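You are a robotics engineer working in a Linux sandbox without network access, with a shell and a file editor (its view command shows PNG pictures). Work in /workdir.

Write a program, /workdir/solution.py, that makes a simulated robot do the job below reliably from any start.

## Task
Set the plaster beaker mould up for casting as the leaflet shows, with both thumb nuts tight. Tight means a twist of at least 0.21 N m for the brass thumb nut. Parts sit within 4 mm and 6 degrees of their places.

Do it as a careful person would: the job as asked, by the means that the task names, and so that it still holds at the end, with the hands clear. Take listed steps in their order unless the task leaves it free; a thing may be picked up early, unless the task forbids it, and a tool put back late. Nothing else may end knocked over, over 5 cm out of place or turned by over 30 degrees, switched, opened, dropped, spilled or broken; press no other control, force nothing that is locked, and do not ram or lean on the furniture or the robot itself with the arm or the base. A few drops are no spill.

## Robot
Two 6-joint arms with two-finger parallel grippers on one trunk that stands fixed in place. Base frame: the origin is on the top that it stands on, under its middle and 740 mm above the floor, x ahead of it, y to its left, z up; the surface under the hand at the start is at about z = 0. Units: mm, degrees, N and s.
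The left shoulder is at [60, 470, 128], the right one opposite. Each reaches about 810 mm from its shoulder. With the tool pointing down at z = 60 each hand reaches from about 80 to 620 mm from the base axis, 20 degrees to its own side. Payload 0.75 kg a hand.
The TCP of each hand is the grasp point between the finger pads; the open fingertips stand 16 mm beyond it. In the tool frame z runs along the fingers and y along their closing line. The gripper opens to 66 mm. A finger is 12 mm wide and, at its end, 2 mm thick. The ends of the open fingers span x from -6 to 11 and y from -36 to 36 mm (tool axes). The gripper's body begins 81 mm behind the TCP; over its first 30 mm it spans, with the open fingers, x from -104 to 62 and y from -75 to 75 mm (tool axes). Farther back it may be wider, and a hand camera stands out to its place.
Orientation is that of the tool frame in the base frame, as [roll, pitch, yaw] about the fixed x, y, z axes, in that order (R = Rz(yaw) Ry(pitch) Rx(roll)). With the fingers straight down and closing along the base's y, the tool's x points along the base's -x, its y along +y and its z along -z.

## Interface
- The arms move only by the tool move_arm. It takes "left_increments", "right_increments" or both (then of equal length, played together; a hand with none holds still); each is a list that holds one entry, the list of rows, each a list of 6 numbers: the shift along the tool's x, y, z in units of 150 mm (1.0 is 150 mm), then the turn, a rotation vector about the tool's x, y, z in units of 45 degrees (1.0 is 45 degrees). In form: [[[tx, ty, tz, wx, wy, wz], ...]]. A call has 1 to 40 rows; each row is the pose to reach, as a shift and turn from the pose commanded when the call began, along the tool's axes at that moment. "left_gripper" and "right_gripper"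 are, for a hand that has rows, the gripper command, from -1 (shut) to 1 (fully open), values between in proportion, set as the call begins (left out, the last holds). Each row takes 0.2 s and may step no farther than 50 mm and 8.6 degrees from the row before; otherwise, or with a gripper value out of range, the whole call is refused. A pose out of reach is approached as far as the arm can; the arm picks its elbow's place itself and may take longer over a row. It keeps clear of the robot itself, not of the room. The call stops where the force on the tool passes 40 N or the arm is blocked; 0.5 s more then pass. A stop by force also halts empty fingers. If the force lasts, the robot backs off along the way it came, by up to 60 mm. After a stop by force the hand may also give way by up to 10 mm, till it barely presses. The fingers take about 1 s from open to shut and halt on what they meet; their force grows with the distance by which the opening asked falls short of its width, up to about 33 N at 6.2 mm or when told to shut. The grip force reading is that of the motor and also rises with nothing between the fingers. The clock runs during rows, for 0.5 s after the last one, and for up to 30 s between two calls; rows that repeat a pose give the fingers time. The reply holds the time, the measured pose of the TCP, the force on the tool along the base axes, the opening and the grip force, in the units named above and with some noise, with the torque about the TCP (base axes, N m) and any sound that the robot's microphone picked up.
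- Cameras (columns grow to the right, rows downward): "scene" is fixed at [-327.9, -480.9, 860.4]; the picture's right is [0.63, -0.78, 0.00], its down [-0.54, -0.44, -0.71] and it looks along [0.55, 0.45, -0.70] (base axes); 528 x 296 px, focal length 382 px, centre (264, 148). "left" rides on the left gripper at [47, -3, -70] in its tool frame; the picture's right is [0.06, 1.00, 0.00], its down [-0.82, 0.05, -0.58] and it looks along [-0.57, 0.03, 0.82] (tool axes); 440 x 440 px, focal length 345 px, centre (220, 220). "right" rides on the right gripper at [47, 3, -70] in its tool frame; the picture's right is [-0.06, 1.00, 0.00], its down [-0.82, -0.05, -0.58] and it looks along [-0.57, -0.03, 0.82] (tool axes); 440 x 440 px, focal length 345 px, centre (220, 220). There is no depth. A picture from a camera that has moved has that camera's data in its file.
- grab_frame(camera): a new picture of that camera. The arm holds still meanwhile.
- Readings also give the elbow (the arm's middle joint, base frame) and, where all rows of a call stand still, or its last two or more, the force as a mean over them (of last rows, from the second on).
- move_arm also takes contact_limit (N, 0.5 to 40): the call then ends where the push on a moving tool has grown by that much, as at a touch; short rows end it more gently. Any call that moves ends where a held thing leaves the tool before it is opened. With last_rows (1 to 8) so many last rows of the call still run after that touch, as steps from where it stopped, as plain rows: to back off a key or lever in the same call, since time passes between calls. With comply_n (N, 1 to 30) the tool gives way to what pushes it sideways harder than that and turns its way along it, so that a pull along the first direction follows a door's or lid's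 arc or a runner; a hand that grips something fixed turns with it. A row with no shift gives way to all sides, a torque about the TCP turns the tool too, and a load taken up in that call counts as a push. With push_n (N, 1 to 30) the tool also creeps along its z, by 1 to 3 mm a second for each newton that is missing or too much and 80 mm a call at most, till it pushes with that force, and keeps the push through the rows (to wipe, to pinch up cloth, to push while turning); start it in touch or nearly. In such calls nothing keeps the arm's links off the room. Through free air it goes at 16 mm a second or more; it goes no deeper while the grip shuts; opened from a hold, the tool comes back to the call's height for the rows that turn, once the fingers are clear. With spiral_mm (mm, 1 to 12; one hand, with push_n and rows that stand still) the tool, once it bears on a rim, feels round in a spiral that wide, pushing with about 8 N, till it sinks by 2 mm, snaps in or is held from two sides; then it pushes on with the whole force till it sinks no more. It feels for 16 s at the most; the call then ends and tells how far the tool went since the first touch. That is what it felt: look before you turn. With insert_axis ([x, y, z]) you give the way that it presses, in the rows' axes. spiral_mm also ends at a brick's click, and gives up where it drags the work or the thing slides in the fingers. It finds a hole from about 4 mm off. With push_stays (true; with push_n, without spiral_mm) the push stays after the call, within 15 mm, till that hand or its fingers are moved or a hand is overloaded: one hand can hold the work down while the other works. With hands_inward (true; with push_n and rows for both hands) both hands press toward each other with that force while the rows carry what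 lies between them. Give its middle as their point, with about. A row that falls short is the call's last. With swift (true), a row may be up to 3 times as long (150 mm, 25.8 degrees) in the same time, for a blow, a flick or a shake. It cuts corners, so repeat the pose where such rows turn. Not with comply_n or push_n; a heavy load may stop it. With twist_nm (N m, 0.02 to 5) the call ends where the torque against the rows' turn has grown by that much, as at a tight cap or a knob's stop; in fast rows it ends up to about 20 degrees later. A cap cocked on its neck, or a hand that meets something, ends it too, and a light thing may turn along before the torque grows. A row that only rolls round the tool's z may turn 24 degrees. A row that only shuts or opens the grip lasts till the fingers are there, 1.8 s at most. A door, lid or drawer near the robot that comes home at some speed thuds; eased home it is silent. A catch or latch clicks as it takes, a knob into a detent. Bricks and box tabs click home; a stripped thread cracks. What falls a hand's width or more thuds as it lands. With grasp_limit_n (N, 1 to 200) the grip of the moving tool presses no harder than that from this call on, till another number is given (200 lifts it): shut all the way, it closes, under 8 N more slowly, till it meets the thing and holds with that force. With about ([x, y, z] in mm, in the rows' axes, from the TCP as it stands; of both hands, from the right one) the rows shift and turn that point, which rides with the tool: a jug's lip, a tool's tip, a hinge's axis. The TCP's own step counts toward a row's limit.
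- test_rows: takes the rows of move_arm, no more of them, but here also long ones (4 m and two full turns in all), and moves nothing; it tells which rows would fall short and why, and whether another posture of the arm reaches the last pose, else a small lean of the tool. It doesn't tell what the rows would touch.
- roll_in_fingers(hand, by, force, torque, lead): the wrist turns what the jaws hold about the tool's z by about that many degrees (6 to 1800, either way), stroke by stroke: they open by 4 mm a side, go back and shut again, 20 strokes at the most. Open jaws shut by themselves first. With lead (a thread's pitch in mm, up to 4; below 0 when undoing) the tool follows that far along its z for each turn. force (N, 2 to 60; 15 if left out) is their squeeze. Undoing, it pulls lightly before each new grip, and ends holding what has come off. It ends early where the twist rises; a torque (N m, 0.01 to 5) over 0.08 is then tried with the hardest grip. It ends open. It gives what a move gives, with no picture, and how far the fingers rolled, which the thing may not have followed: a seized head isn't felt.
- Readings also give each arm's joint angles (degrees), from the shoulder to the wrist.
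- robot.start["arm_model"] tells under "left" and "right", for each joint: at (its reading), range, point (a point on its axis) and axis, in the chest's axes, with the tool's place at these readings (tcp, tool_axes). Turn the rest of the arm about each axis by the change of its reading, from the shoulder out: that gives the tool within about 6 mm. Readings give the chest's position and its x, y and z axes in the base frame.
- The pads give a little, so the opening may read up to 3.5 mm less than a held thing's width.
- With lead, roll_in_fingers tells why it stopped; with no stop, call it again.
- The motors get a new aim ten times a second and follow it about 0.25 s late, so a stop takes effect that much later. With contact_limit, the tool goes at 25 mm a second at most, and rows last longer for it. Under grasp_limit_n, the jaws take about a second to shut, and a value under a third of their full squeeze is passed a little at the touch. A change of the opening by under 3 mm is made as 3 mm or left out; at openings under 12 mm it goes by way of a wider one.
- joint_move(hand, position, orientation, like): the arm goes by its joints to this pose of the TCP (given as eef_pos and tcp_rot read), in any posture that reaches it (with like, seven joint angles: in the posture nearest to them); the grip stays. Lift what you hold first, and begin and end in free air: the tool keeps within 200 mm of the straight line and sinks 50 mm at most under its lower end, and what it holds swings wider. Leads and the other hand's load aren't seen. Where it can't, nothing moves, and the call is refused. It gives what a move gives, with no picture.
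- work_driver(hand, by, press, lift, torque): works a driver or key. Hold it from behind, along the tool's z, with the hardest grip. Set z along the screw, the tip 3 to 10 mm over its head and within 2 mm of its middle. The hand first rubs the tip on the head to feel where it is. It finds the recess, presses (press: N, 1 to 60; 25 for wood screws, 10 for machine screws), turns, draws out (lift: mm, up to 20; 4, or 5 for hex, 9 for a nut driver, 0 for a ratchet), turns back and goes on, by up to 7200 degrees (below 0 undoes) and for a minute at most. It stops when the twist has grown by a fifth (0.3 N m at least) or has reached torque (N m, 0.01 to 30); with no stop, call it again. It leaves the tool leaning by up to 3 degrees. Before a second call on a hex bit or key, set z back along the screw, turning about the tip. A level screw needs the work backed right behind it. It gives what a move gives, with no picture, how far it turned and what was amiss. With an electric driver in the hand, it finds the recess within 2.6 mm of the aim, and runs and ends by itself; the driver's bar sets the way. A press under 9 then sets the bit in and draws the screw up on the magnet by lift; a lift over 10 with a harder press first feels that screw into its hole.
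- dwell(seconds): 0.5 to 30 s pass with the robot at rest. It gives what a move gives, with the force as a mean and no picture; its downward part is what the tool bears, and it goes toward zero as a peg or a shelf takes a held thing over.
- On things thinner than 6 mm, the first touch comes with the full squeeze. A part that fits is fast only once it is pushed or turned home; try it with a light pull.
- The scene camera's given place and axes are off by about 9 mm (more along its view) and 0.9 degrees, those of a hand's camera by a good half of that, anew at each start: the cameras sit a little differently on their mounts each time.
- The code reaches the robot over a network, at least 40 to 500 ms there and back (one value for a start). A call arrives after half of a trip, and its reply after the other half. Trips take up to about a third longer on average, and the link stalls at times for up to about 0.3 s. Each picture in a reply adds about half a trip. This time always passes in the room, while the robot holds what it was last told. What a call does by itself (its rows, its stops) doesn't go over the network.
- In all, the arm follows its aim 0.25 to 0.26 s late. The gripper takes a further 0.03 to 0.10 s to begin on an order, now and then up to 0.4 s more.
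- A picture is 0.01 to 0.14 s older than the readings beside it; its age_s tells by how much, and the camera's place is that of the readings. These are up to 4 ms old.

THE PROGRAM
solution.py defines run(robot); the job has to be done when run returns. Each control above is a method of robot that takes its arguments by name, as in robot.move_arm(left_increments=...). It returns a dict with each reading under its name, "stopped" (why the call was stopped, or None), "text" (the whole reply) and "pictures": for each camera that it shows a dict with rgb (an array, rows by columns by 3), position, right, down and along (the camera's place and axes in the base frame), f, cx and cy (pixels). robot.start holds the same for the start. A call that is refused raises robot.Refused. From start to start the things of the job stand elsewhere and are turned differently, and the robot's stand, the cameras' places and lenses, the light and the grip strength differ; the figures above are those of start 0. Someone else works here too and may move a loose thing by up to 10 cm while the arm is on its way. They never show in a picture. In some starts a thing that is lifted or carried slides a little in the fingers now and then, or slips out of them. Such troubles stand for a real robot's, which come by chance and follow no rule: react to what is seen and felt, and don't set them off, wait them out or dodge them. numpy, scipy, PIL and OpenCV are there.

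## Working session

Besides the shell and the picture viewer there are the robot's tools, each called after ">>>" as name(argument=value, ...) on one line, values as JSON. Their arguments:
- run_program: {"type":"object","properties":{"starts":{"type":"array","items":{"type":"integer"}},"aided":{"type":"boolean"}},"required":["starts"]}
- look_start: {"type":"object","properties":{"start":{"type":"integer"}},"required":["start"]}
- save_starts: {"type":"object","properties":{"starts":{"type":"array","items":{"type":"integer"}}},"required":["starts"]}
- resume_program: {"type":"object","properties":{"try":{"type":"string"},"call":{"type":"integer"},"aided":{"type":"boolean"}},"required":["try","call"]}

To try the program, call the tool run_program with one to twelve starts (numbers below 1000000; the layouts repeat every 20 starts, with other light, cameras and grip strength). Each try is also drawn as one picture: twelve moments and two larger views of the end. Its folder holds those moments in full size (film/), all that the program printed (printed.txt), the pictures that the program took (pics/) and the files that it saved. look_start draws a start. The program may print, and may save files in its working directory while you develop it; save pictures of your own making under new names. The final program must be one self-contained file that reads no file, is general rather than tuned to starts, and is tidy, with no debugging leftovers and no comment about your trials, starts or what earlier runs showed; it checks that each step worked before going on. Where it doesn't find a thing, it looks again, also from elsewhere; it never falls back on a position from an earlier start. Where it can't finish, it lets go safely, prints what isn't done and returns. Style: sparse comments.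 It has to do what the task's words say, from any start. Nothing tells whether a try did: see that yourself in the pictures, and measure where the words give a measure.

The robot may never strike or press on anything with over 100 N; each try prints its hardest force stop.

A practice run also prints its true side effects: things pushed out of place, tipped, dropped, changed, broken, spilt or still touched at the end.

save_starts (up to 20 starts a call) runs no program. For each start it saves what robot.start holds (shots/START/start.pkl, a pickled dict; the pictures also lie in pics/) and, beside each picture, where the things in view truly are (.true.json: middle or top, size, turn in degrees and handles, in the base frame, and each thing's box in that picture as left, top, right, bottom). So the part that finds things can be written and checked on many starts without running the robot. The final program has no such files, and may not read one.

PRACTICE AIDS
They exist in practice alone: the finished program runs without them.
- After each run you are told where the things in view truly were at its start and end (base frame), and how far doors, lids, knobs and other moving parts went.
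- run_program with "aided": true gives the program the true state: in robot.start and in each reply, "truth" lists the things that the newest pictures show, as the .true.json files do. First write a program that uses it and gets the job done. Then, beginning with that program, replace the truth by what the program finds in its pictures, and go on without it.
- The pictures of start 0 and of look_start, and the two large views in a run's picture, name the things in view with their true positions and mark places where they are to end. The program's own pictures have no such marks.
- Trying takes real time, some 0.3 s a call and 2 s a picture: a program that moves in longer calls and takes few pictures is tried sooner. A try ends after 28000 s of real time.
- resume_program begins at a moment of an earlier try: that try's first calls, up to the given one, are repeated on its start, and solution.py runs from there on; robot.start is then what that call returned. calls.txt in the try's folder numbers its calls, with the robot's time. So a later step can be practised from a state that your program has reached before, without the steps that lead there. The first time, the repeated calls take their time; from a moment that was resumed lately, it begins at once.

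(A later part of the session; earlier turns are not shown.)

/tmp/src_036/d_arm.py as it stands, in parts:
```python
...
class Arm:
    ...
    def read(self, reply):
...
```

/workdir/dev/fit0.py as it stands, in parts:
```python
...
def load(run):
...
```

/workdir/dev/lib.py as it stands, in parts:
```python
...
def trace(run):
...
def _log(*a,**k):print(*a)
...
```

>>> run_program(starts=[61,63,68,69,70,71,72,74,77,78], aided=true)

```text
start 61: the program ran to its end; ended at 1608 s after 819 calls; force stops 0; side effects: none; picture: runs/037_start61/film.png
truly, at the start (base frame, mm): mould clamp base middle [281.0, 10.0, 101.0], turned -169.0 degrees; plaster foot block middle [401.0, 339.0, 29.0], turned 103.0 degrees; plaster mould half middle [302.0, 315.0, 50.0], turned -90.0 degrees; plaster mould half middle [119.0, 285.0, 38.0], turned -87.0 degrees; mould hoop middle [336.0, -332.0, 21.0], turned -102.0 degrees; plaster pouring collar middle [425.0, 200.0, 28.0], turned -90.0 degrees; wooden clamp bar middle [214.0, -297.0, 18.0], turned 73.0 degrees; slip funnel middle [467.0, -66.0, 39.0], turned 74.0 degrees; brass thumb nut middle [279.0, -134.0, 21.0], turned 135.0 degrees; brass thumb nut middle [319.0, -236.0, 21.0], turned -103.0 degrees; mould board middle [325.0, 25.0, 6.0], turned -90.0 degrees; wooden funnel ring middle [415.0, -150.0, 24.0], turned -90.0 degrees; mould leaflet middle [590.0, 295.0, 133.0], turned -90.0 degrees
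truly, at the end (base frame, mm): mould clamp base middle [281.0, 8.0, 101.0], turned -169.0 degrees; plaster foot block middle [282.0, 8.0, 50.0], turned 12.0 degrees; plaster mould half middle [286.0, -14.0, 91.0], turned -167.0 degrees; plaster mould half middle [276.0, 29.0, 91.0], turned 13.0 degrees; mould hoop middle [281.0, 8.0, 111.0], turned 13.0 degrees; plaster pouring collar middle [281.0, 9.0, 137.0], turned -125.0 degrees; wooden clamp bar middle [281.0, 7.0, 159.0], turned -169.0 degrees; slip funnel middle [280.0, 6.0, 172.0], turned 92.0 degrees; brass thumb nut middle [195.0, -9.0, 174.0], turned 137.0 degrees; brass thumb nut middle [368.0, 25.0, 174.0], turned 155.0 degrees; orange t-shirt middle [309.0, 571.0, 35.0], its own corners (two of the hem, then the upper outer ends) [[229.0, 576.0, 2.0], [306.0, 595.0, 2.0], [326.0, 471.0, 1.0], [249.0, 643.0, 3.0]], the middle of its top edge [402.0, 519.0, 2.0], 18% lying open; mould leaflet middle [590.0, 295.0, 133.0], turned -90.0 degrees; wooden funnel ring middle [415.0, -150.0, 24.0], turned -90.0 degrees
foot@75 p1 l1 s1|rear@101 p1 l1 s1|fron@131 p1 l1 s1|hoop@274 p1 l1 s12|coll@303 p1 l1 s1|bar@342 p1 l1 s1|<555 stroke right 0 36 154.4 [14 23 31 38]>firs@559 p1 l1 s2|<781 stroke left 18 108 154.7 [18 35]>seco@785 p1 l1 s2|funn@819 p1 l1 s1|The mould is set up.

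start 63: the program ran to its end; ended at 1755 s after 939 calls; force stops 0; side effects: none; picture: runs/037_start63/film.png
truly, at the start (base frame, mm): mould clamp base middle [345.0, -37.0, 101.0], turned -170.0 degrees; plaster foot block middle [456.0, 325.0, 29.0], turned -94.0 degrees; plaster mould half middle [362.0, 330.0, 50.0], turned -93.0 degrees; plaster mould half middle [206.0, 327.0, 48.0], turned 171.0 degrees; mould hoop middle [494.0, -333.0, 21.0], turned -114.0 degrees; plaster pouring collar middle [462.0, 159.0, 28.0], turned 95.0 degrees; wooden clamp bar middle [280.0, -305.0, 18.0], turned 94.0 degrees; slip funnel middle [465.0, -200.0, 43.0], turned -90.0 degrees; brass thumb nut middle [377.0, -219.0, 21.0], turned -103.0 degrees; brass thumb nut middle [381.0, -347.0, 21.0], turned 115.0 degrees; mould board middle [375.0, -25.0, 6.0], turned -90.0 degrees; wooden funnel ring middle [465.0, -200.0, 24.0], turned -90.0 degrees; mould leaflet middle [640.0, 245.0, 133.0], turned -90.0 degrees
truly, at the end (base frame, mm): mould clamp base middle [345.0, -38.0, 101.0], turned -170.0 degrees; plaster foot block middle [346.0, -38.0, 50.0], turned 10.0 degrees; plaster mould half middle [350.0, -60.0, 91.0], turned -170.0 degrees; plaster mould half middle [342.0, -17.0, 91.0], turned 10.0 degrees; mould hoop middle [346.0, -38.0, 112.0], turned -170.0 degrees; plaster pouring collar middle [346.0, -40.0, 137.0], turned -35.0 degrees; wooden clamp bar middle [344.0, -39.0, 159.0], turned 10.0 degrees; slip funnel middle [343.0, -40.0, 172.0], turned -73.0 degrees; brass thumb nut middle [432.0, -23.0, 174.0], turned -54.0 degrees; brass thumb nut middle [258.0, -53.0, 174.0], turned 129.0 degrees; orange t-shirt middle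 [359.0, 521.0, 35.0], its own corners (two of the hem, then the upper outer ends) [[279.0, 526.0, 2.0], [356.0, 545.0, 2.0], [376.0, 421.0, 1.0], [299.0, 593.0, 3.0]], the middle of its top edge [452.0, 469.0, 2.0], 18% lying open; wooden funnel ring middle [465.0, -200.0, 24.0], turned -90.0 degrees
foot@75 p1 l1 s1|rear@126 p2 l1 s1|fron@222 p3 l3 s5|hoop@347 p1 l1 s10|coll@377 p1 l1 s1|bar@419 p1 l1 s1|<654 stroke right 0 176 153.5 [18 24 37]>firs@658 p1 l1 s2|<902 stroke right 24 88 154.9 [26 33 45]>seco@906 p1 l1 s2|funn@938 p1 l1 s1|The mould is set up.

start 68: the program ran to its end; ended at 1466 s after 859 calls; force stops 0; side effects: none; picture: runs/037_start68/film.png
truly, at the start (base frame, mm): mould clamp base middle [321.0, 50.0, 101.0], turned -112.0 degrees; plaster foot block middle [467.0, 331.0, 29.0], turned 88.0 degrees; plaster mould half middle [358.0, 283.0, 50.0], turned 99.0 degrees; plaster mould half middle [225.0, 286.0, 50.0], turned 84.0 degrees; mould hoop middle [495.0, -313.0, 21.0], turned 127.0 degrees; plaster pouring collar middle [475.0, 150.0, 28.0], turned -90.0 degrees; wooden clamp bar middle [304.0, -260.0, 18.0], turned -35.0 degrees; slip funnel middle [498.0, -51.0, 39.0], turned 76.0 degrees; brass thumb nut middle [502.0, 66.0, 21.0], turned -118.0 degrees; brass thumb nut middle [392.0, -405.0, 13.0], turned 57.0 degrees; mould board middle [375.0, -25.0, 6.0], turned -90.0 degrees; wooden funnel ring middle [465.0, -200.0, 24.0], turned -90.0 degrees; mould leaflet middle [641.0, 237.0, 133.0], turned -90.0 degrees; orange t-shirt middle [359.0, 521.0, 35.0], its own corners (two of the hem, then the upper outer ends) [[279.0, 526.0, 2.0], [356.0, 545.0, 2.0], [376.0, 421.0, 1.0], [299.0, 593.0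, 3.0]], the middle of its top edge [452.0, 469.0, 2.0], 18% lying open
truly, at the end (base frame, mm): mould clamp base middle [321.0, 50.0, 101.0], turned -112.0 degrees; plaster foot block middle [321.0, 49.0, 50.0], turned 68.0 degrees; plaster mould half middle [341.0, 40.0, 91.0], turned -113.0 degrees; plaster mould half middle [301.0, 58.0, 91.0], turned 67.0 degrees; mould hoop middle [321.0, 49.0, 112.0], turned 67.0 degrees; plaster pouring collar middle [320.0, 49.0, 137.0], turned -107.0 degrees; wooden clamp bar middle [321.0, 49.0, 159.0], turned -112.0 degrees; slip funnel middle [322.0, 47.0, 172.0], turned 83.0 degrees; brass thumb nut middle [288.0, -32.0, 174.0], turned -145.0 degrees; brass thumb nut middle [354.0, 131.0, 174.0], turned 143.0 degrees; orange t-shirt middle [359.0, 521.0, 35.0], its own corners (two of the hem, then the upper outer ends) [[279.0, 526.0, 2.0], [356.0, 545.0, 2.0], [376.0, 421.0, 1.0], [299.0, 593.0, 3.0]], the middle of its top edge [452.0, 469.0, 2.0], 18% lying open; wooden funnel ring middle [465.0, -200.0, 24.0], turned -90.0 degrees
foot@75 p1 l1 s1|rear@107 p1 l1 s1|fron@138 p1 l1 s1|hoop@295 p2 l2 s14|coll@325 p1 l1 s1|bar@368 p1 l1 s1|<591 stroke right 0 180.0 154.1 [27 38]>firs@595 p1 l1 s2|<603 ! the grip missed the nut><620 found [ 393 -405   17] 92><821 stroke left 0 176 154.4 [22 32 42]>seco@825 p2 l1 s2|funn@859 p1 l1 s1|The mould is set up.

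start 69: the program ran to its end; ended at 1597 s after 914 calls; force stops 0; side effects: none; picture: runs/037_start69/film.png
truly, at the start (base frame, mm): mould clamp base middle [375.0, 75.0, 101.0], turned -90.0 degrees; plaster foot block middle [460.0, 365.0, 29.0], turned -90.0 degrees; plaster mould half middle [352.0, 365.0, 50.0], turned -90.0 degrees; plaster mould half middle [254.0, 317.0, 50.0], turned 78.0 degrees; mould hoop middle [519.0, -240.0, 21.0], turned 20.0 degrees; plaster pouring collar middle [514.0, -17.0, 28.0], turned 79.0 degrees; wooden clamp bar middle [230.0, -181.0, 18.0], turned -117.0 degrees; slip funnel middle [465.0, -100.0, 43.0], turned -90.0 degrees; brass thumb nut middle [517.0, 65.0, 21.0], turned -156.0 degrees; brass thumb nut middle [341.0, -288.0, 21.0], turned -101.0 degrees; mould board middle [375.0, 75.0, 6.0], turned -90.0 degrees; wooden funnel ring middle [465.0, -100.0, 24.0], turned -90.0 degrees; mould leaflet middle [640.0, 345.0, 133.0], turned -90.0 degrees
truly, at the end (base frame, mm): mould clamp base middle [375.0, 74.0, 101.0], turned -90.0 degrees; plaster foot block middle [376.0, 73.0, 50.0], turned -91.0 degrees; plaster mould half middle [398.0, 73.0, 91.0], turned -91.0 degrees; plaster mould half middle [354.0, 73.0, 91.0], turned 89.0 degrees; mould hoop middle [376.0, 73.0, 111.0], turned 89.0 degrees; plaster pouring collar middle [375.0, 73.0, 137.0], turned 74.0 degrees; wooden clamp bar middle [374.0, 73.0, 159.0], turned 90.0 degrees; slip funnel middle [376.0, 74.0, 172.0], turned -164.0 degrees; brass thumb nut middle [375.0, 162.0, 174.0], turned -161.0 degrees; brass thumb nut middle [375.0, -14.0, 174.0], turned 147.0 degrees; orange t-shirt middle [359.0, 621.0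, 35.0], its own corners (two of the hem, then the upper outer ends) [[279.0, 626.0, 2.0], [356.0, 645.0, 2.0], [376.0, 521.0, 1.0], [299.0, 693.0, 3.0]], the middle of its top edge [452.0, 569.0, 2.0], 18% lying open; mould leaflet middle [640.0, 345.0, 133.0], turned -90.0 degrees
foot@75 p1 l1 s1|rear@105 p1 l1 s1|fron@135 p1 l1 s1|hoop@285 p1 l1 s14|coll@317 p1 l1 s1|bar@381 p1 l2 s1|<642 stroke right 18 28 154.7 [29 36]>firs@646 p1 l1 s2|<854 stroke left 0 8 154.2 [11 21 37]>seco@858 p1 l1 s2|funn@913 p2 l1 s1|The mould is set up.

start 70: the program ran to its end; ended at 1615 s after 977 calls; force stops 0; side effects: none; picture: runs/037_start70/film.png
truly, at the start (base frame, mm): mould clamp base middle [332.0, 90.0, 101.0], turned 83.0 degrees; plaster foot block middle [461.0, 393.0, 29.0], turned -86.0 degrees; plaster mould half middle [352.0, 365.0, 50.0], turned -90.0 degrees; plaster mould half middle [192.0, 305.0, 38.0], turned -90.0 degrees; mould hoop middle [490.0, -219.0, 21.0], turned -123.0 degrees; plaster pouring collar middle [475.0, 250.0, 28.0], turned -90.0 degrees; slip funnel middle [517.0, -9.0, 39.0], turned 141.0 degrees; brass thumb nut middle [311.0, -74.0, 21.0], turned -40.0 degrees; brass thumb nut middle [350.0, -237.0, 21.0], turned -61.0 degrees; mould board middle [375.0, 75.0, 6.0], turned -90.0 degrees; wooden funnel ring middle [465.0, -100.0, 24.0], turned -90.0 degrees; mould leaflet middle [640.0, 345.0, 133.0], turned -90.0 degrees
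truly, at the end (base frame, mm): mould clamp base middle [332.0, 90.0, 101.0], turned 83.0 degrees; plaster foot block middle [332.0, 89.0, 50.0], turned -97.0 degrees; plaster mould half middle [355.0, 87.0, 91.0], turned -97.0 degrees; plaster mould half middle [311.0, 92.0, 91.0], turned 83.0 degrees; mould hoop middle [333.0, 89.0, 112.0], turned -97.0 degrees; plaster pouring collar middle [334.0, 90.0, 137.0], turned -114.0 degrees; wooden clamp bar middle [331.0, 89.0, 159.0], turned -97.0 degrees; slip funnel middle [332.0, 88.0, 172.0], turned 167.0 degrees; brass thumb nut middle [321.0, 3.0, 174.0], turned -171.0 degrees; orange t-shirt middle [359.0, 621.0, 35.0], its own corners (two of the hem, then the upper outer ends) [[279.0, 626.0, 2.0], [356.0, 645.0, 2.0], [376.0, 521.0, 1.0], [299.0, 693.0, 3.0]], the middle of its top edge [452.0, 569.0, 2.0], 18% lying open; mould leaflet middle [640.0, 345.0, 133.0], turned -90.0 degrees
foot@75 p1 l1 s1|rear@105 p1 l1 s1|<115 ! slip><132 found [399 288  50] 1>fron@166 p2 l1 s1|hoop@333 p1 l1 s14|coll@363 p1 l1 s1|bar@405 p1 l1 s1|<417 ! slip><438 found [ 315 -126   22] 180><476 found [ 335 -173   22] 0><693 stroke left 0 48 154.5 [18 27 35]>firs@697 p3 l1 s2|<940 stroke left 12 12 154.2 [26 40]>seco@944 p1 l1 s2|funn@977 p1 l1 s1|The mould is set up.

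start 71: the program ran to its end; ended at 1597 s after 947 calls; force stops 0; side effects: none; picture: runs/037_start71/film.png
truly, at the start (base frame, mm): mould clamp base middle [312.0, 17.0, 101.0], turned -21.0 degrees; plaster foot block middle [451.0, 344.0, 29.0], turned -5.0 degrees; plaster mould half middle [352.0, 315.0, 50.0], turned -90.0 degrees; plaster mould half middle [191.0, 274.0, 45.0], turned -71.0 degrees; mould hoop middle [490.0, -338.0, 19.0], turned 165.0 degrees; plaster pouring collar middle [394.0, 209.0, 28.0], turned -100.0 degrees; wooden clamp bar middle [186.0, -194.0, 15.0], turned 175.0 degrees; slip funnel middle [506.0, -20.0, 39.0], turned 82.0 degrees; brass thumb nut middle [377.0, -179.0, 21.0], turned 114.0 degrees; brass thumb nut middle [352.0, -275.0, 21.0], turned 90.0 degrees; mould board middle [375.0, 25.0, 6.0], turned -90.0 degrees; wooden funnel ring middle [465.0, -150.0, 24.0], turned -90.0 degrees; mould leaflet middle [640.0, 295.0, 133.0], turned -90.0 degrees
truly, at the end (base frame, mm): mould clamp base middle [312.0, 17.0, 101.0], turned -21.0 degrees; plaster foot block middle [313.0, 16.0, 50.0], turned -21.0 degrees; plaster mould half middle [304.0, -5.0, 91.0], turned 160.0 degrees; plaster mould half middle [320.0, 36.0, 91.0], turned -20.0 degrees; mould hoop middle [312.0, 16.0, 112.0], turned -20.0 degrees; plaster pouring collar middle [311.0, 16.0, 137.0], turned -150.0 degrees; wooden clamp bar middle [312.0, 17.0, 159.0], turned -21.0 degrees; slip funnel middle [311.0, 16.0, 172.0], turned 109.0 degrees; brass thumb nut middle [230.0, 48.0, 174.0], turned -126.0 degrees; brass thumb nut middle [395.0, -14.0, 174.0], turned -38.0 degrees; orange t-shirt middle [359.0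, 571.0, 35.0], its own corners (two of the hem, then the upper outer ends) [[279.0, 576.0, 2.0], [356.0, 595.0, 2.0], [376.0, 471.0, 1.0], [299.0, 643.0, 3.0]], the middle of its top edge [452.0, 519.0, 2.0], 18% lying open
foot@75 p1 l1 s1|rear@103 p1 l1 s1|fron@163 p2 l2 s3|hoop@308 p1 l1 s12|coll@339 p1 l1 s1|bar@400 p2 l1 s1|<666 stroke right 18 28 154.5 [12 23 26 42]>firs@670 p1 l1 s2|<909 stroke left 0 176 153.5 [17 26 39]>seco@913 p1 l1 s2|funn@947 p1 l1 s1|The mould is set up.

start 72: the program ran to its end; ended at 1465 s after 854 calls; force stops 0; side effects: none; picture: runs/037_start72/film.png
truly, at the start (base frame, mm): mould clamp base middle [266.0, -14.0, 101.0], turned 73.0 degrees; plaster foot block middle [425.0, 327.0, 29.0], turned -178.0 degrees; plaster mould half middle [302.0, 315.0, 50.0], turned -90.0 degrees; plaster mould half middle [171.0, 316.0, 50.0], turned -102.0 degrees; mould hoop middle [401.0, -305.0, 21.0], turned -19.0 degrees; plaster pouring collar middle [390.0, 191.0, 28.0], turned -94.0 degrees; wooden clamp bar middle [122.0, -215.0, 15.0], turned 22.0 degrees; slip funnel middle [415.0, -150.0, 43.0], turned -90.0 degrees; brass thumb nut middle [403.0, 21.0, 21.0], turned 3.0 degrees; brass thumb nut middle [264.0, -226.0, 21.0], turned 108.0 degrees; mould board middle [325.0, 25.0, 6.0], turned -90.0 degrees; wooden funnel ring middle [415.0, -150.0, 24.0], turned -90.0 degrees; mould leaflet middle [590.0, 295.0, 133.0], turned -90.0 degrees
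truly, at the end (base frame, mm): mould clamp base middle [265.0, -15.0, 101.0], turned 73.0 degrees; plaster foot block middle [266.0, -15.0, 50.0], turned -107.0 degrees; plaster mould half middle [288.0, -22.0, 91.0], turned -106.0 degrees; plaster mould half middle [246.0, -9.0, 91.0], turned 74.0 degrees; mould hoop middle [267.0, -15.0, 111.0], turned 74.0 degrees; plaster pouring collar middle [266.0, -16.0, 137.0], turned -114.0 degrees; wooden clamp bar middle [265.0, -16.0, 159.0], turned 73.0 degrees; slip funnel middle [265.0, -17.0, 172.0], turned -71.0 degrees; brass thumb nut middle [239.0, -99.0, 174.0], turned 18.0 degrees; brass thumb nut middle [292.0, 69.0, 174.0], turned 131.0 degrees; orange t-shirt middle [309.0, 571.0, 35.0], its own corners (two of the hem, then the upper outer ends) [[229.0, 576.0, 2.0], [306.0, 595.0, 2.0], [326.0, 471.0, 1.0], [249.0, 643.0, 3.0]], the middle of its top edge [402.0, 519.0, 2.0], 18% lying open; mould leaflet middle [590.0, 295.0, 133.0], turned -90.0 degrees
foot@93 p1 l2 s1|rear@123 p1 l1 s1|fron@150 p1 l1 s1|hoop@326 p1 l1 s14|coll@355 p1 l1 s1|bar@395 p1 l1 s1|<605 stroke left 0 12 154.2 [28 36]>firs@609 p1 l1 s3|<818 stroke right 0 20 154.2 [24 35]>seco@822 p1 l1 s2|funn@854 p1 l1 s1|The mould is set up.

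start 74: the program ran to its end; ended at 1356 s after 853 calls; force stops 0; side effects: none; picture: runs/037_start74/film.png
truly, at the start (base frame, mm): mould clamp base middle [375.0, -25.0, 101.0], turned -90.0 degrees; plaster foot block middle [460.0, 265.0, 29.0], turned -90.0 degrees; plaster mould half middle [344.0, 354.0, 48.0], turned -93.0 degrees; plaster mould half middle [201.0, 286.0, 47.0], turned 147.0 degrees; mould hoop middle [440.0, -363.0, 21.0], turned 78.0 degrees; plaster pouring collar middle [359.0, 146.0, 28.0], turned -26.0 degrees; wooden clamp bar middle [210.0, -250.0, 17.0], turned 50.0 degrees; slip funnel middle [465.0, -200.0, 43.0], turned -90.0 degrees; brass thumb nut middle [506.0, -87.0, 21.0], turned 13.0 degrees; brass thumb nut middle [334.0, -324.0, 21.0], turned 72.0 degrees; mould board middle [375.0, -25.0, 6.0], turned -90.0 degrees; wooden funnel ring middle [465.0, -200.0, 24.0], turned -90.0 degrees; mould leaflet middle [640.0, 245.0, 133.0], turned -90.0 degrees
truly, at the end (base frame, mm): mould clamp base middle [377.0, -26.0, 101.0], turned -90.0 degrees; plaster foot block middle [377.0, -27.0, 50.0], turned -91.0 degrees; plaster mould half middle [399.0, -28.0, 91.0], turned -91.0 degrees; plaster mould half middle [355.0, -26.0, 91.0], turned 89.0 degrees; mould hoop middle [377.0, -27.0, 112.0], turned 89.0 degrees; plaster pouring collar middle [376.0, -28.0, 137.0], turned -15.0 degrees; wooden clamp bar middle [377.0, -26.0, 159.0], turned -91.0 degrees; slip funnel middle [377.0, -27.0, 172.0], turned 162.0 degrees; brass thumb nut middle [376.0, -114.0, 174.0], turned 13.0 degrees; brass thumb nut middle [377.0, 62.0, 174.0], turned 126.0 degrees; orange t-shirt middle [359.0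, 521.0, 35.0], its own corners (two of the hem, then the upper outer ends) [[279.0, 526.0, 2.0], [356.0, 545.0, 2.0], [376.0, 421.0, 1.0], [299.0, 593.0, 3.0]], the middle of its top edge [452.0, 469.0, 2.0], 18% lying open; wooden funnel ring middle [465.0, -200.0, 24.0], turned -90.0 degrees
foot@74 p1 l1 s1|rear@105 p1 l1 s1|fron@135 p1 l1 s1|hoop@294 p1 l1 s10|coll@321 p1 l1 s1|bar@363 p1 l1 s1|<591 stroke right 0 12 154.0 [30 34]>firs@595 p1 l1 s2|<814 stroke left 6 172 154.0 [27 35]>seco@818 p1 l1 s2|funn@853 p1 l1 s1|The mould is set up.

start 77: the program ran to its end; ended at 1805 s after 876 calls; force stops 0; side effects: none; picture: runs/037_start77/film.png
truly, at the start (base frame, mm): mould clamp base middle [334.0, 41.0, 101.0], turned -93.0 degrees; plaster foot block middle [410.0, 315.0, 29.0], turned -90.0 degrees; plaster mould half middle [268.0, 354.0, 50.0], turned 107.0 degrees; plaster mould half middle [168.0, 251.0, 50.0], turned -90.0 degrees; mould hoop middle [350.0, -360.0, 19.0], turned 156.0 degrees; plaster pouring collar middle [367.0, 205.0, 28.0], turned 90.0 degrees; wooden clamp bar middle [113.0, -185.0, 14.0], turned -32.0 degrees; slip funnel middle [282.0, -129.0, 39.0], turned 113.0 degrees; brass thumb nut middle [464.0, 49.0, 21.0], turned 85.0 degrees; brass thumb nut middle [428.0, -225.0, 21.0], turned 116.0 degrees; mould board middle [325.0, 25.0, 6.0], turned -90.0 degrees; wooden funnel ring middle [415.0, -150.0, 24.0], turned -90.0 degrees; mould leaflet middle [595.0, 310.0, 133.0], turned -91.0 degrees
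truly, at the end (base frame, mm): mould clamp base middle [334.0, 42.0, 101.0], turned -93.0 degrees; plaster foot block middle [335.0, 40.0, 50.0], turned -93.0 degrees; plaster mould half middle [358.0, 40.0, 91.0], turned -93.0 degrees; plaster mould half middle [314.0, 42.0, 91.0], turned 87.0 degrees; mould hoop middle [336.0, 41.0, 112.0], turned -93.0 degrees; plaster pouring collar middle [335.0, 40.0, 137.0], turned 73.0 degrees; wooden clamp bar middle [334.0, 41.0, 159.0], turned 87.0 degrees; slip funnel middle [333.0, 41.0, 172.0], turned 78.0 degrees; brass thumb nut middle [330.0, -46.0, 174.0], turned 101.0 degrees; brass thumb nut middle [339.0, 129.0, 174.0], turned 27.0 degrees; orange t-shirt middle [309.0, 571.0, 35.0], its own corners (two of the hem, then the upper outer ends) [[229.0, 576.0, 2.0], [306.0, 595.0, 2.0], [326.0, 471.0, 1.0], [249.0, 643.0, 3.0]], the middle of its top edge [402.0, 519.0, 2.0], 18% lying open; mould leaflet middle [595.0, 310.0, 133.0], turned -91.0 degrees; wooden funnel ring middle [415.0, -150.0, 24.0], turned -90.0 degrees
foot@77 p1 l1 s1|rear@108 p1 l1 s1|fron@140 p1 l1 s1|hoop@257 p1 l1 s10|coll@285 p1 l1 s1|<296 ! slip><317 found [ 162 -150   18] 0>bar@359 p2 l1 s1|<591 stroke right 0 28 154.1 [35 37]>firs@595 p1 l1 s2|<838 stroke left 0 176 154.1 [21 26 43]>seco@842 p2 l1 s2|funn@876 p1 l1 s1|The mould is set up.

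start 78: the program ran to its end; ended at 1490 s after 942 calls; force stops 0; side effects: none; picture: runs/037_start78/film.png
truly, at the start (base frame, mm): mould clamp base middle [315.0, 35.0, 101.0], turned -89.0 degrees; plaster foot block middle [394.0, 327.0, 29.0], turned -89.0 degrees; plaster mould half middle [286.0, 325.0, 50.0], turned -89.0 degrees; plaster mould half middle [158.0, 259.0, 50.0], turned 128.0 degrees; mould hoop middle [454.0, -327.0, 18.0], turned -77.0 degrees; plaster pouring collar middle [412.0, 212.0, 28.0], turned -89.0 degrees; wooden clamp bar middle [165.0, -248.0, 18.0], turned 58.0 degrees; slip funnel middle [440.0, 19.0, 39.0], turned -81.0 degrees; brass thumb nut middle [423.0, 105.0, 21.0], turned 102.0 degrees; brass thumb nut middle [315.0, -216.0, 21.0], turned -87.0 degrees; wooden funnel ring middle [409.0, -138.0, 24.0], turned -89.0 degrees; mould board middle [315.0, 35.0, 6.0], turned -89.0 degrees; mould leaflet middle [590.0, 295.0, 133.0], turned -90.0 degrees
truly, at the end (base frame, mm): mould clamp base middle [315.0, 35.0, 101.0], turned -89.0 degrees; plaster foot block middle [315.0, 35.0, 50.0], turned -89.0 degrees; plaster mould half middle [293.0, 33.0, 91.0], turned 92.0 degrees; plaster mould half middle [337.0, 35.0, 91.0], turned -88.0 degrees; mould hoop middle [315.0, 34.0, 112.0], turned -88.0 degrees; plaster pouring collar middle [315.0, 34.0, 137.0], turned -114.0 degrees; wooden clamp bar middle [316.0, 35.0, 159.0], turned -89.0 degrees; slip funnel middle [315.0, 35.0, 172.0], turned -94.0 degrees; brass thumb nut middle [314.0, 123.0, 174.0], turned 78.0 degrees; brass thumb nut middle [317.0, -53.0, 174.0], turned -80.0 degrees; orange t-shirt middle [309.0, 571.0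, 35.0], its own corners (two of the hem, then the upper outer ends) [[229.0, 576.0, 2.0], [306.0, 595.0, 2.0], [326.0, 471.0, 1.0], [249.0, 643.0, 3.0]], the middle of its top edge [402.0, 519.0, 2.0], 18% lying open; mould leaflet middle [590.0, 295.0, 133.0], turned -90.0 degrees
foot@77 p1 l1 s1|rear@107 p1 l1 s1|fron@138 p1 l1 s1|<183 ! the halves stand ajar><210 found [278 247  21] 0><214 UNDO front half>fron@246 p3 l2 s5|hoop@375 p1 l1 s10|coll@406 p1 l1 s1|bar@442 p1 l1 s1|<671 stroke right 0 16 154.1 [20 31 40]>firs@675 p1 l1 s2|<905 stroke left 0 24 153.8 [25 33 45]>seco@909 p1 l1 s2|funn@942 p1 l1 s1|The mould is set up.
```

View /workdir/runs/037_start70/film.png

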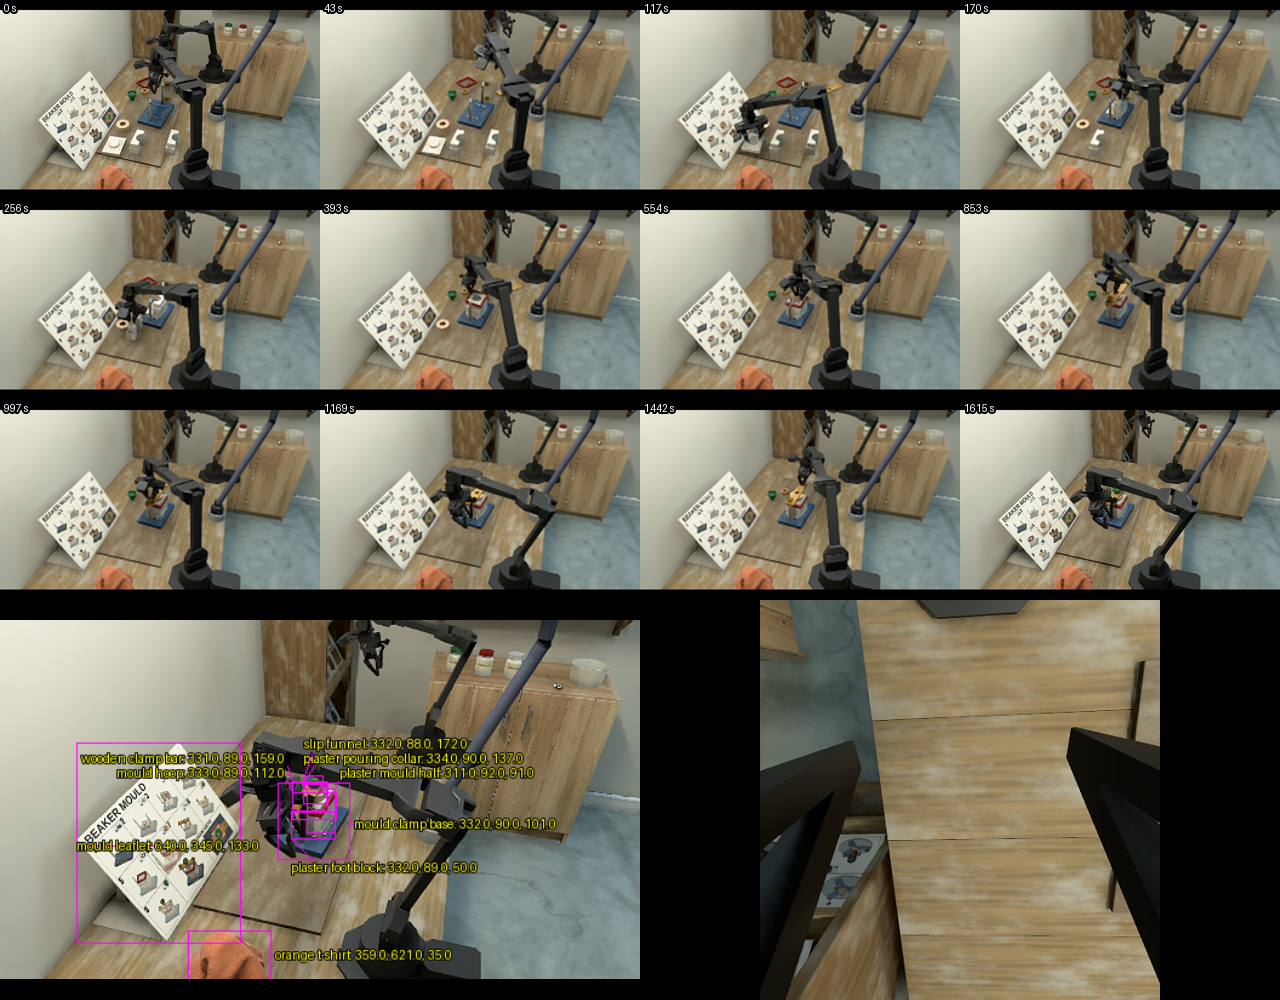

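```bash
cd /workdir; cp -r src /tmp/src_037; cp -r src dev/src_037; for r in 037_start78 037_start63; do echo $r; awk '$1>100 && $1<380' runs/$r/log.txt | grep -v -e review -e held | cut -c1-110; done; ls runs/037_start70/pics | wc -l
```

```text
037_start78
101 low [2.2 1. ] [-0.7 -0.1  0.7 -0.8 -0.3  0.7]
106 saw 0.96 [1.9 0. ] 
106 DONE rear half
106 plan left lean 0 
131 low [1.3 0.4] [-1.  -0.2  0.3 -0.8  0.1 -0.2]
137 saw 0.96 [1.6 0.4] bulge 0.6
137 DONE front half
137 plan right lean 3 
165 low [ 2.1 28.5] [-1.6 -0.6 24.  -5.1 -0.5  0.1]
170 saw 0.98 [ 2.1 27.4] bulge 1.6
172 saw 0.93 [ 2.3 29.1] bulge 1.5
172 plan left lean 2 
183 ! the halves stand ajar
210 hunt 0.74/3
210 found [278 247  21] 0
212 saw 0.95 [16.9 -0.6] bulge 13.2
214 saw 0.94 [16.6  0.7] bulge 13.0
214 UNDO front half
214 plan left lean 0 
239 low [1.6 1.3] [-0.9 -0.5  1.2 -1.2 -0.1 -0.1]
245 saw 0.97 [ 0.6 -0.3] bulge 0.1
245 DONE front half
245 plan left lean 0 
285 low [ 2.  18.3] [ 0.3 -1.6 14.1 -4.9 -0.3  0.3]
290 saw 1.00 [ 0.7 19.2] bulge 0.1
293 saw 0.89 [ 0.7 19.6] bulge 0.2
315 saw 0.95 [ 2.5 20.3] bulge 0.0
317 saw 0.90 [ 2.4 21. ] bulge 0.0
336 saw 0.90 [ 1.8 10.3] bulge 0.3
338 saw 0.84 [ 1.4 10.3] bulge 0.0
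356 saw 0.95 [0.9 7.6] bulge 0.1
359 saw 0.80 [0.9 6.4] bulge 0.1
372 saw 0.83 [1.  3.5] bulge 0.2
374 saw 0.89 [0.7 2.6] bulge 0.0
374 DONE hoop
374 plan left lean 0 
037_start63
119 low [1.5 2. ] [-0.5 -1.3  2.  -1.1 -0.1 -0.1]
125 saw 0.92 [1.1 1.1] 
125 DONE rear half
125 plan left lean 11 
149 low [2.7 0.4] [-1.8  0.2  0.3 -1.  -0.1  0.3]
155 saw 0.89 [ 2.  -0.4] bulge 1.8
157 saw 0.83 [2.3 0.1] bulge 1.7
157 plan right lean 0 
186 low [0.8 1.3] [ 0.3 -0.3  0.8 -0.4 -0.5  0.2]
192 saw 0.94 [2.8 0.2] bulge 2.3
194 saw 0.89 [1.8 1.2] bulge 1.7
194 plan right lean 0 
215 low [3. 2.] [-0.4  0.2  1.8 -1.8  0.3  0.4]
221 saw 0.96 [1.5 0.8] bulge 1.3
221 DONE front half
221 plan right lean 0 
256 low [ 2.3 18.6] [-0.9  1.4 14.   5.2  0.3 -0.5]
261 saw 1.00 [ 0.8 17.1] bulge 0.1
264 saw 0.90 [ 0.5 16.7] bulge 0.2
280 saw 0.95 [ 2.  16.3] bulge 0.2
283 saw 0.82 [ 2.5 17. ] bulge 0.2
308 saw 1.00 [ 1.1 11.9] bulge 0.6
310 saw 0.81 [ 1.4 12.3] bulge 0.1
326 saw 0.89 [1.  5.1] bulge 0.3
329 saw 0.81 [0.9 5.2] bulge 0.2
344 saw 0.98 [1.  1.4] bulge 0.2
346 saw 0.84 [1.  1.9] bulge 0.1
346 DONE hoop
346 plan left lean 11 
371 low [1.3 0.9] [1.1 0.8 0.2 1.1 0.2 0.2]
376 saw 0.89 [ 1.2 -0.8] 
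376 DONE collar
376 plan right lean 5 
244
```

```bash
cd /workdir; awk 'length>120 && !/^ *_log/ {print FILENAME":"FNR": "length}' src/*.py; python3 -m pyflakes --version; python3 -m pycodestyle --version; grep -n '\bstep(' src/*.py | cut -d: -f1 | uniq -c; grep -n 'Stopped\|FAR\b' src/*.py | cut -c1-100; python3 - <<'E'
import re,ast,glob
s=''.join(open(f).read() for f in sorted(glob.glob('/workdir/src/*.py')))
s='\n'.join(l for l in s.split('\n') if not l.strip().startswith('_log('))
t=ast.parse(s)
names=[n.name for n in ast.walk(t) if isinstance(n,(ast.FunctionDef,ast.ClassDef))]+[n.id for n in ast.walk(t) if isinstance(n,ast.Name) and isinstance(n.ctx,ast.Store)]+[n.attr for n in ast.walk(t) if isinstance(n,ast.Attribute) and isinstance(n.ctx,ast.Store)]
loads={n.id for n in ast.walk(t) if isinstance(n,ast.Name) and isinstance(n.ctx,ast.Load)}|{n.attr for n in ast.walk(t) if isinstance(n,ast.Attribute) and isinstance(n.ctx,ast.Load)}
print('unused',sorted(set(names)-loads))
for f in ast.walk(t):
    if isinstance(f,ast.FunctionDef):
        ld={n.id for n in ast.walk(f) if isinstance(n,ast.Name) and isinstance(n.ctx,ast.Load)}
        st={n.id for n in ast.walk(f) if isinstance(n,ast.Name) and isinstance(n.ctx,ast.Store)}|{a.arg for a in f.args.args}
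        if st-ld-{'_','self'}:print(f.name,st-ld-{'_','self'})
        g={n.name for n in t.body if isinstance(n,(ast.FunctionDef,ast.ClassDef))}
        if st&g-{'step'}:print('shadow',f.name,st&g)
E
```

```text
src/c_vision.py:7: 121
src/c_vision.py:225: 122
src/f_bench.py:120: 124
src/g_plan.py:41: 122
src/g_plan.py:54: 123
src/g_plan.py:227: 121
src/h_eyes.py:67: 123
src/h_eyes.py:149: 121
src/h_eyes.py:207: 123
src/i_job.py:124: 121
src/i_job.py:263: 123
     11 src/c_vision.py
      3 src/g_plan.py
      2 src/h_eyes.py
      1 src/i_job.py
src/e_hand.py:1:class Stopped(Trouble):
src/e_hand.py:65:                raise Stopped(reply["stopped"] or "out of reach")
src/g_plan.py:96:    FAR = 40.0
src/g_plan.py:107:        """The least distance, up to FAR, from each set of balls to the things."""
src/g_plan.py:109:        gaps = np.full(radii.shape, self.FAR)
src/g_plan.py:121:        above = np.where(balls[:, 2] < -10, above - BOARD_TOP, self.FAR * (above >
src/i_job.py:416:            print(f"Stopped: {trouble}.")
unused ['_', 'run']
outline {'eye'}
edges {'eye'}
python3.13: No module named pyflakes
python3.13: No module named pycodestyle
```

```bash
cd /workdir; python3 - <<'E'
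import pickle,glob,collections,re
C=collections.Counter()
for f in glob.glob('runs/*/trace.pkl'):
    try:L=pickle.load(open(f,'rb'))
    except Exception as e:continue
    for n,k,r in L:
        if isinstance(r,str):C['REF '+re.sub(r'[\d.]+','#',r)[:110]]+=1
        elif r.get('stopped'):C[re.sub(r'[\d.]+','#',r['stopped'])[:130]]+=1
for k,v in C.most_common():print(v,k)
E
sed -n 7p src/c_vision.py
```

```text
43 stopped in row # (left hand): the held thing left the tool; the commanded pose is now the measured one
28 stopped in row # (left hand): the torque grew by the amount asked; the commanded pose is now the measured one
12 stopped in row # (right hand): the torque grew by the amount asked; the commanded pose is now the measured one
11 stopped in row # (right hand): the held thing left the tool; the commanded pose is now the measured one
5 stopped in row # (right hand): the force on the tool passed its limit at # N (the readings are from after the stop); the commanded
FINGER_LINES = [((-2.3, 0.2, 16), (-16.7, 4.2, -24)), ((-2.3, 0.2, 16), (7.8, 0.2, 16)), ((7.8, 2, 16), (13, 13.2, -10))]
```

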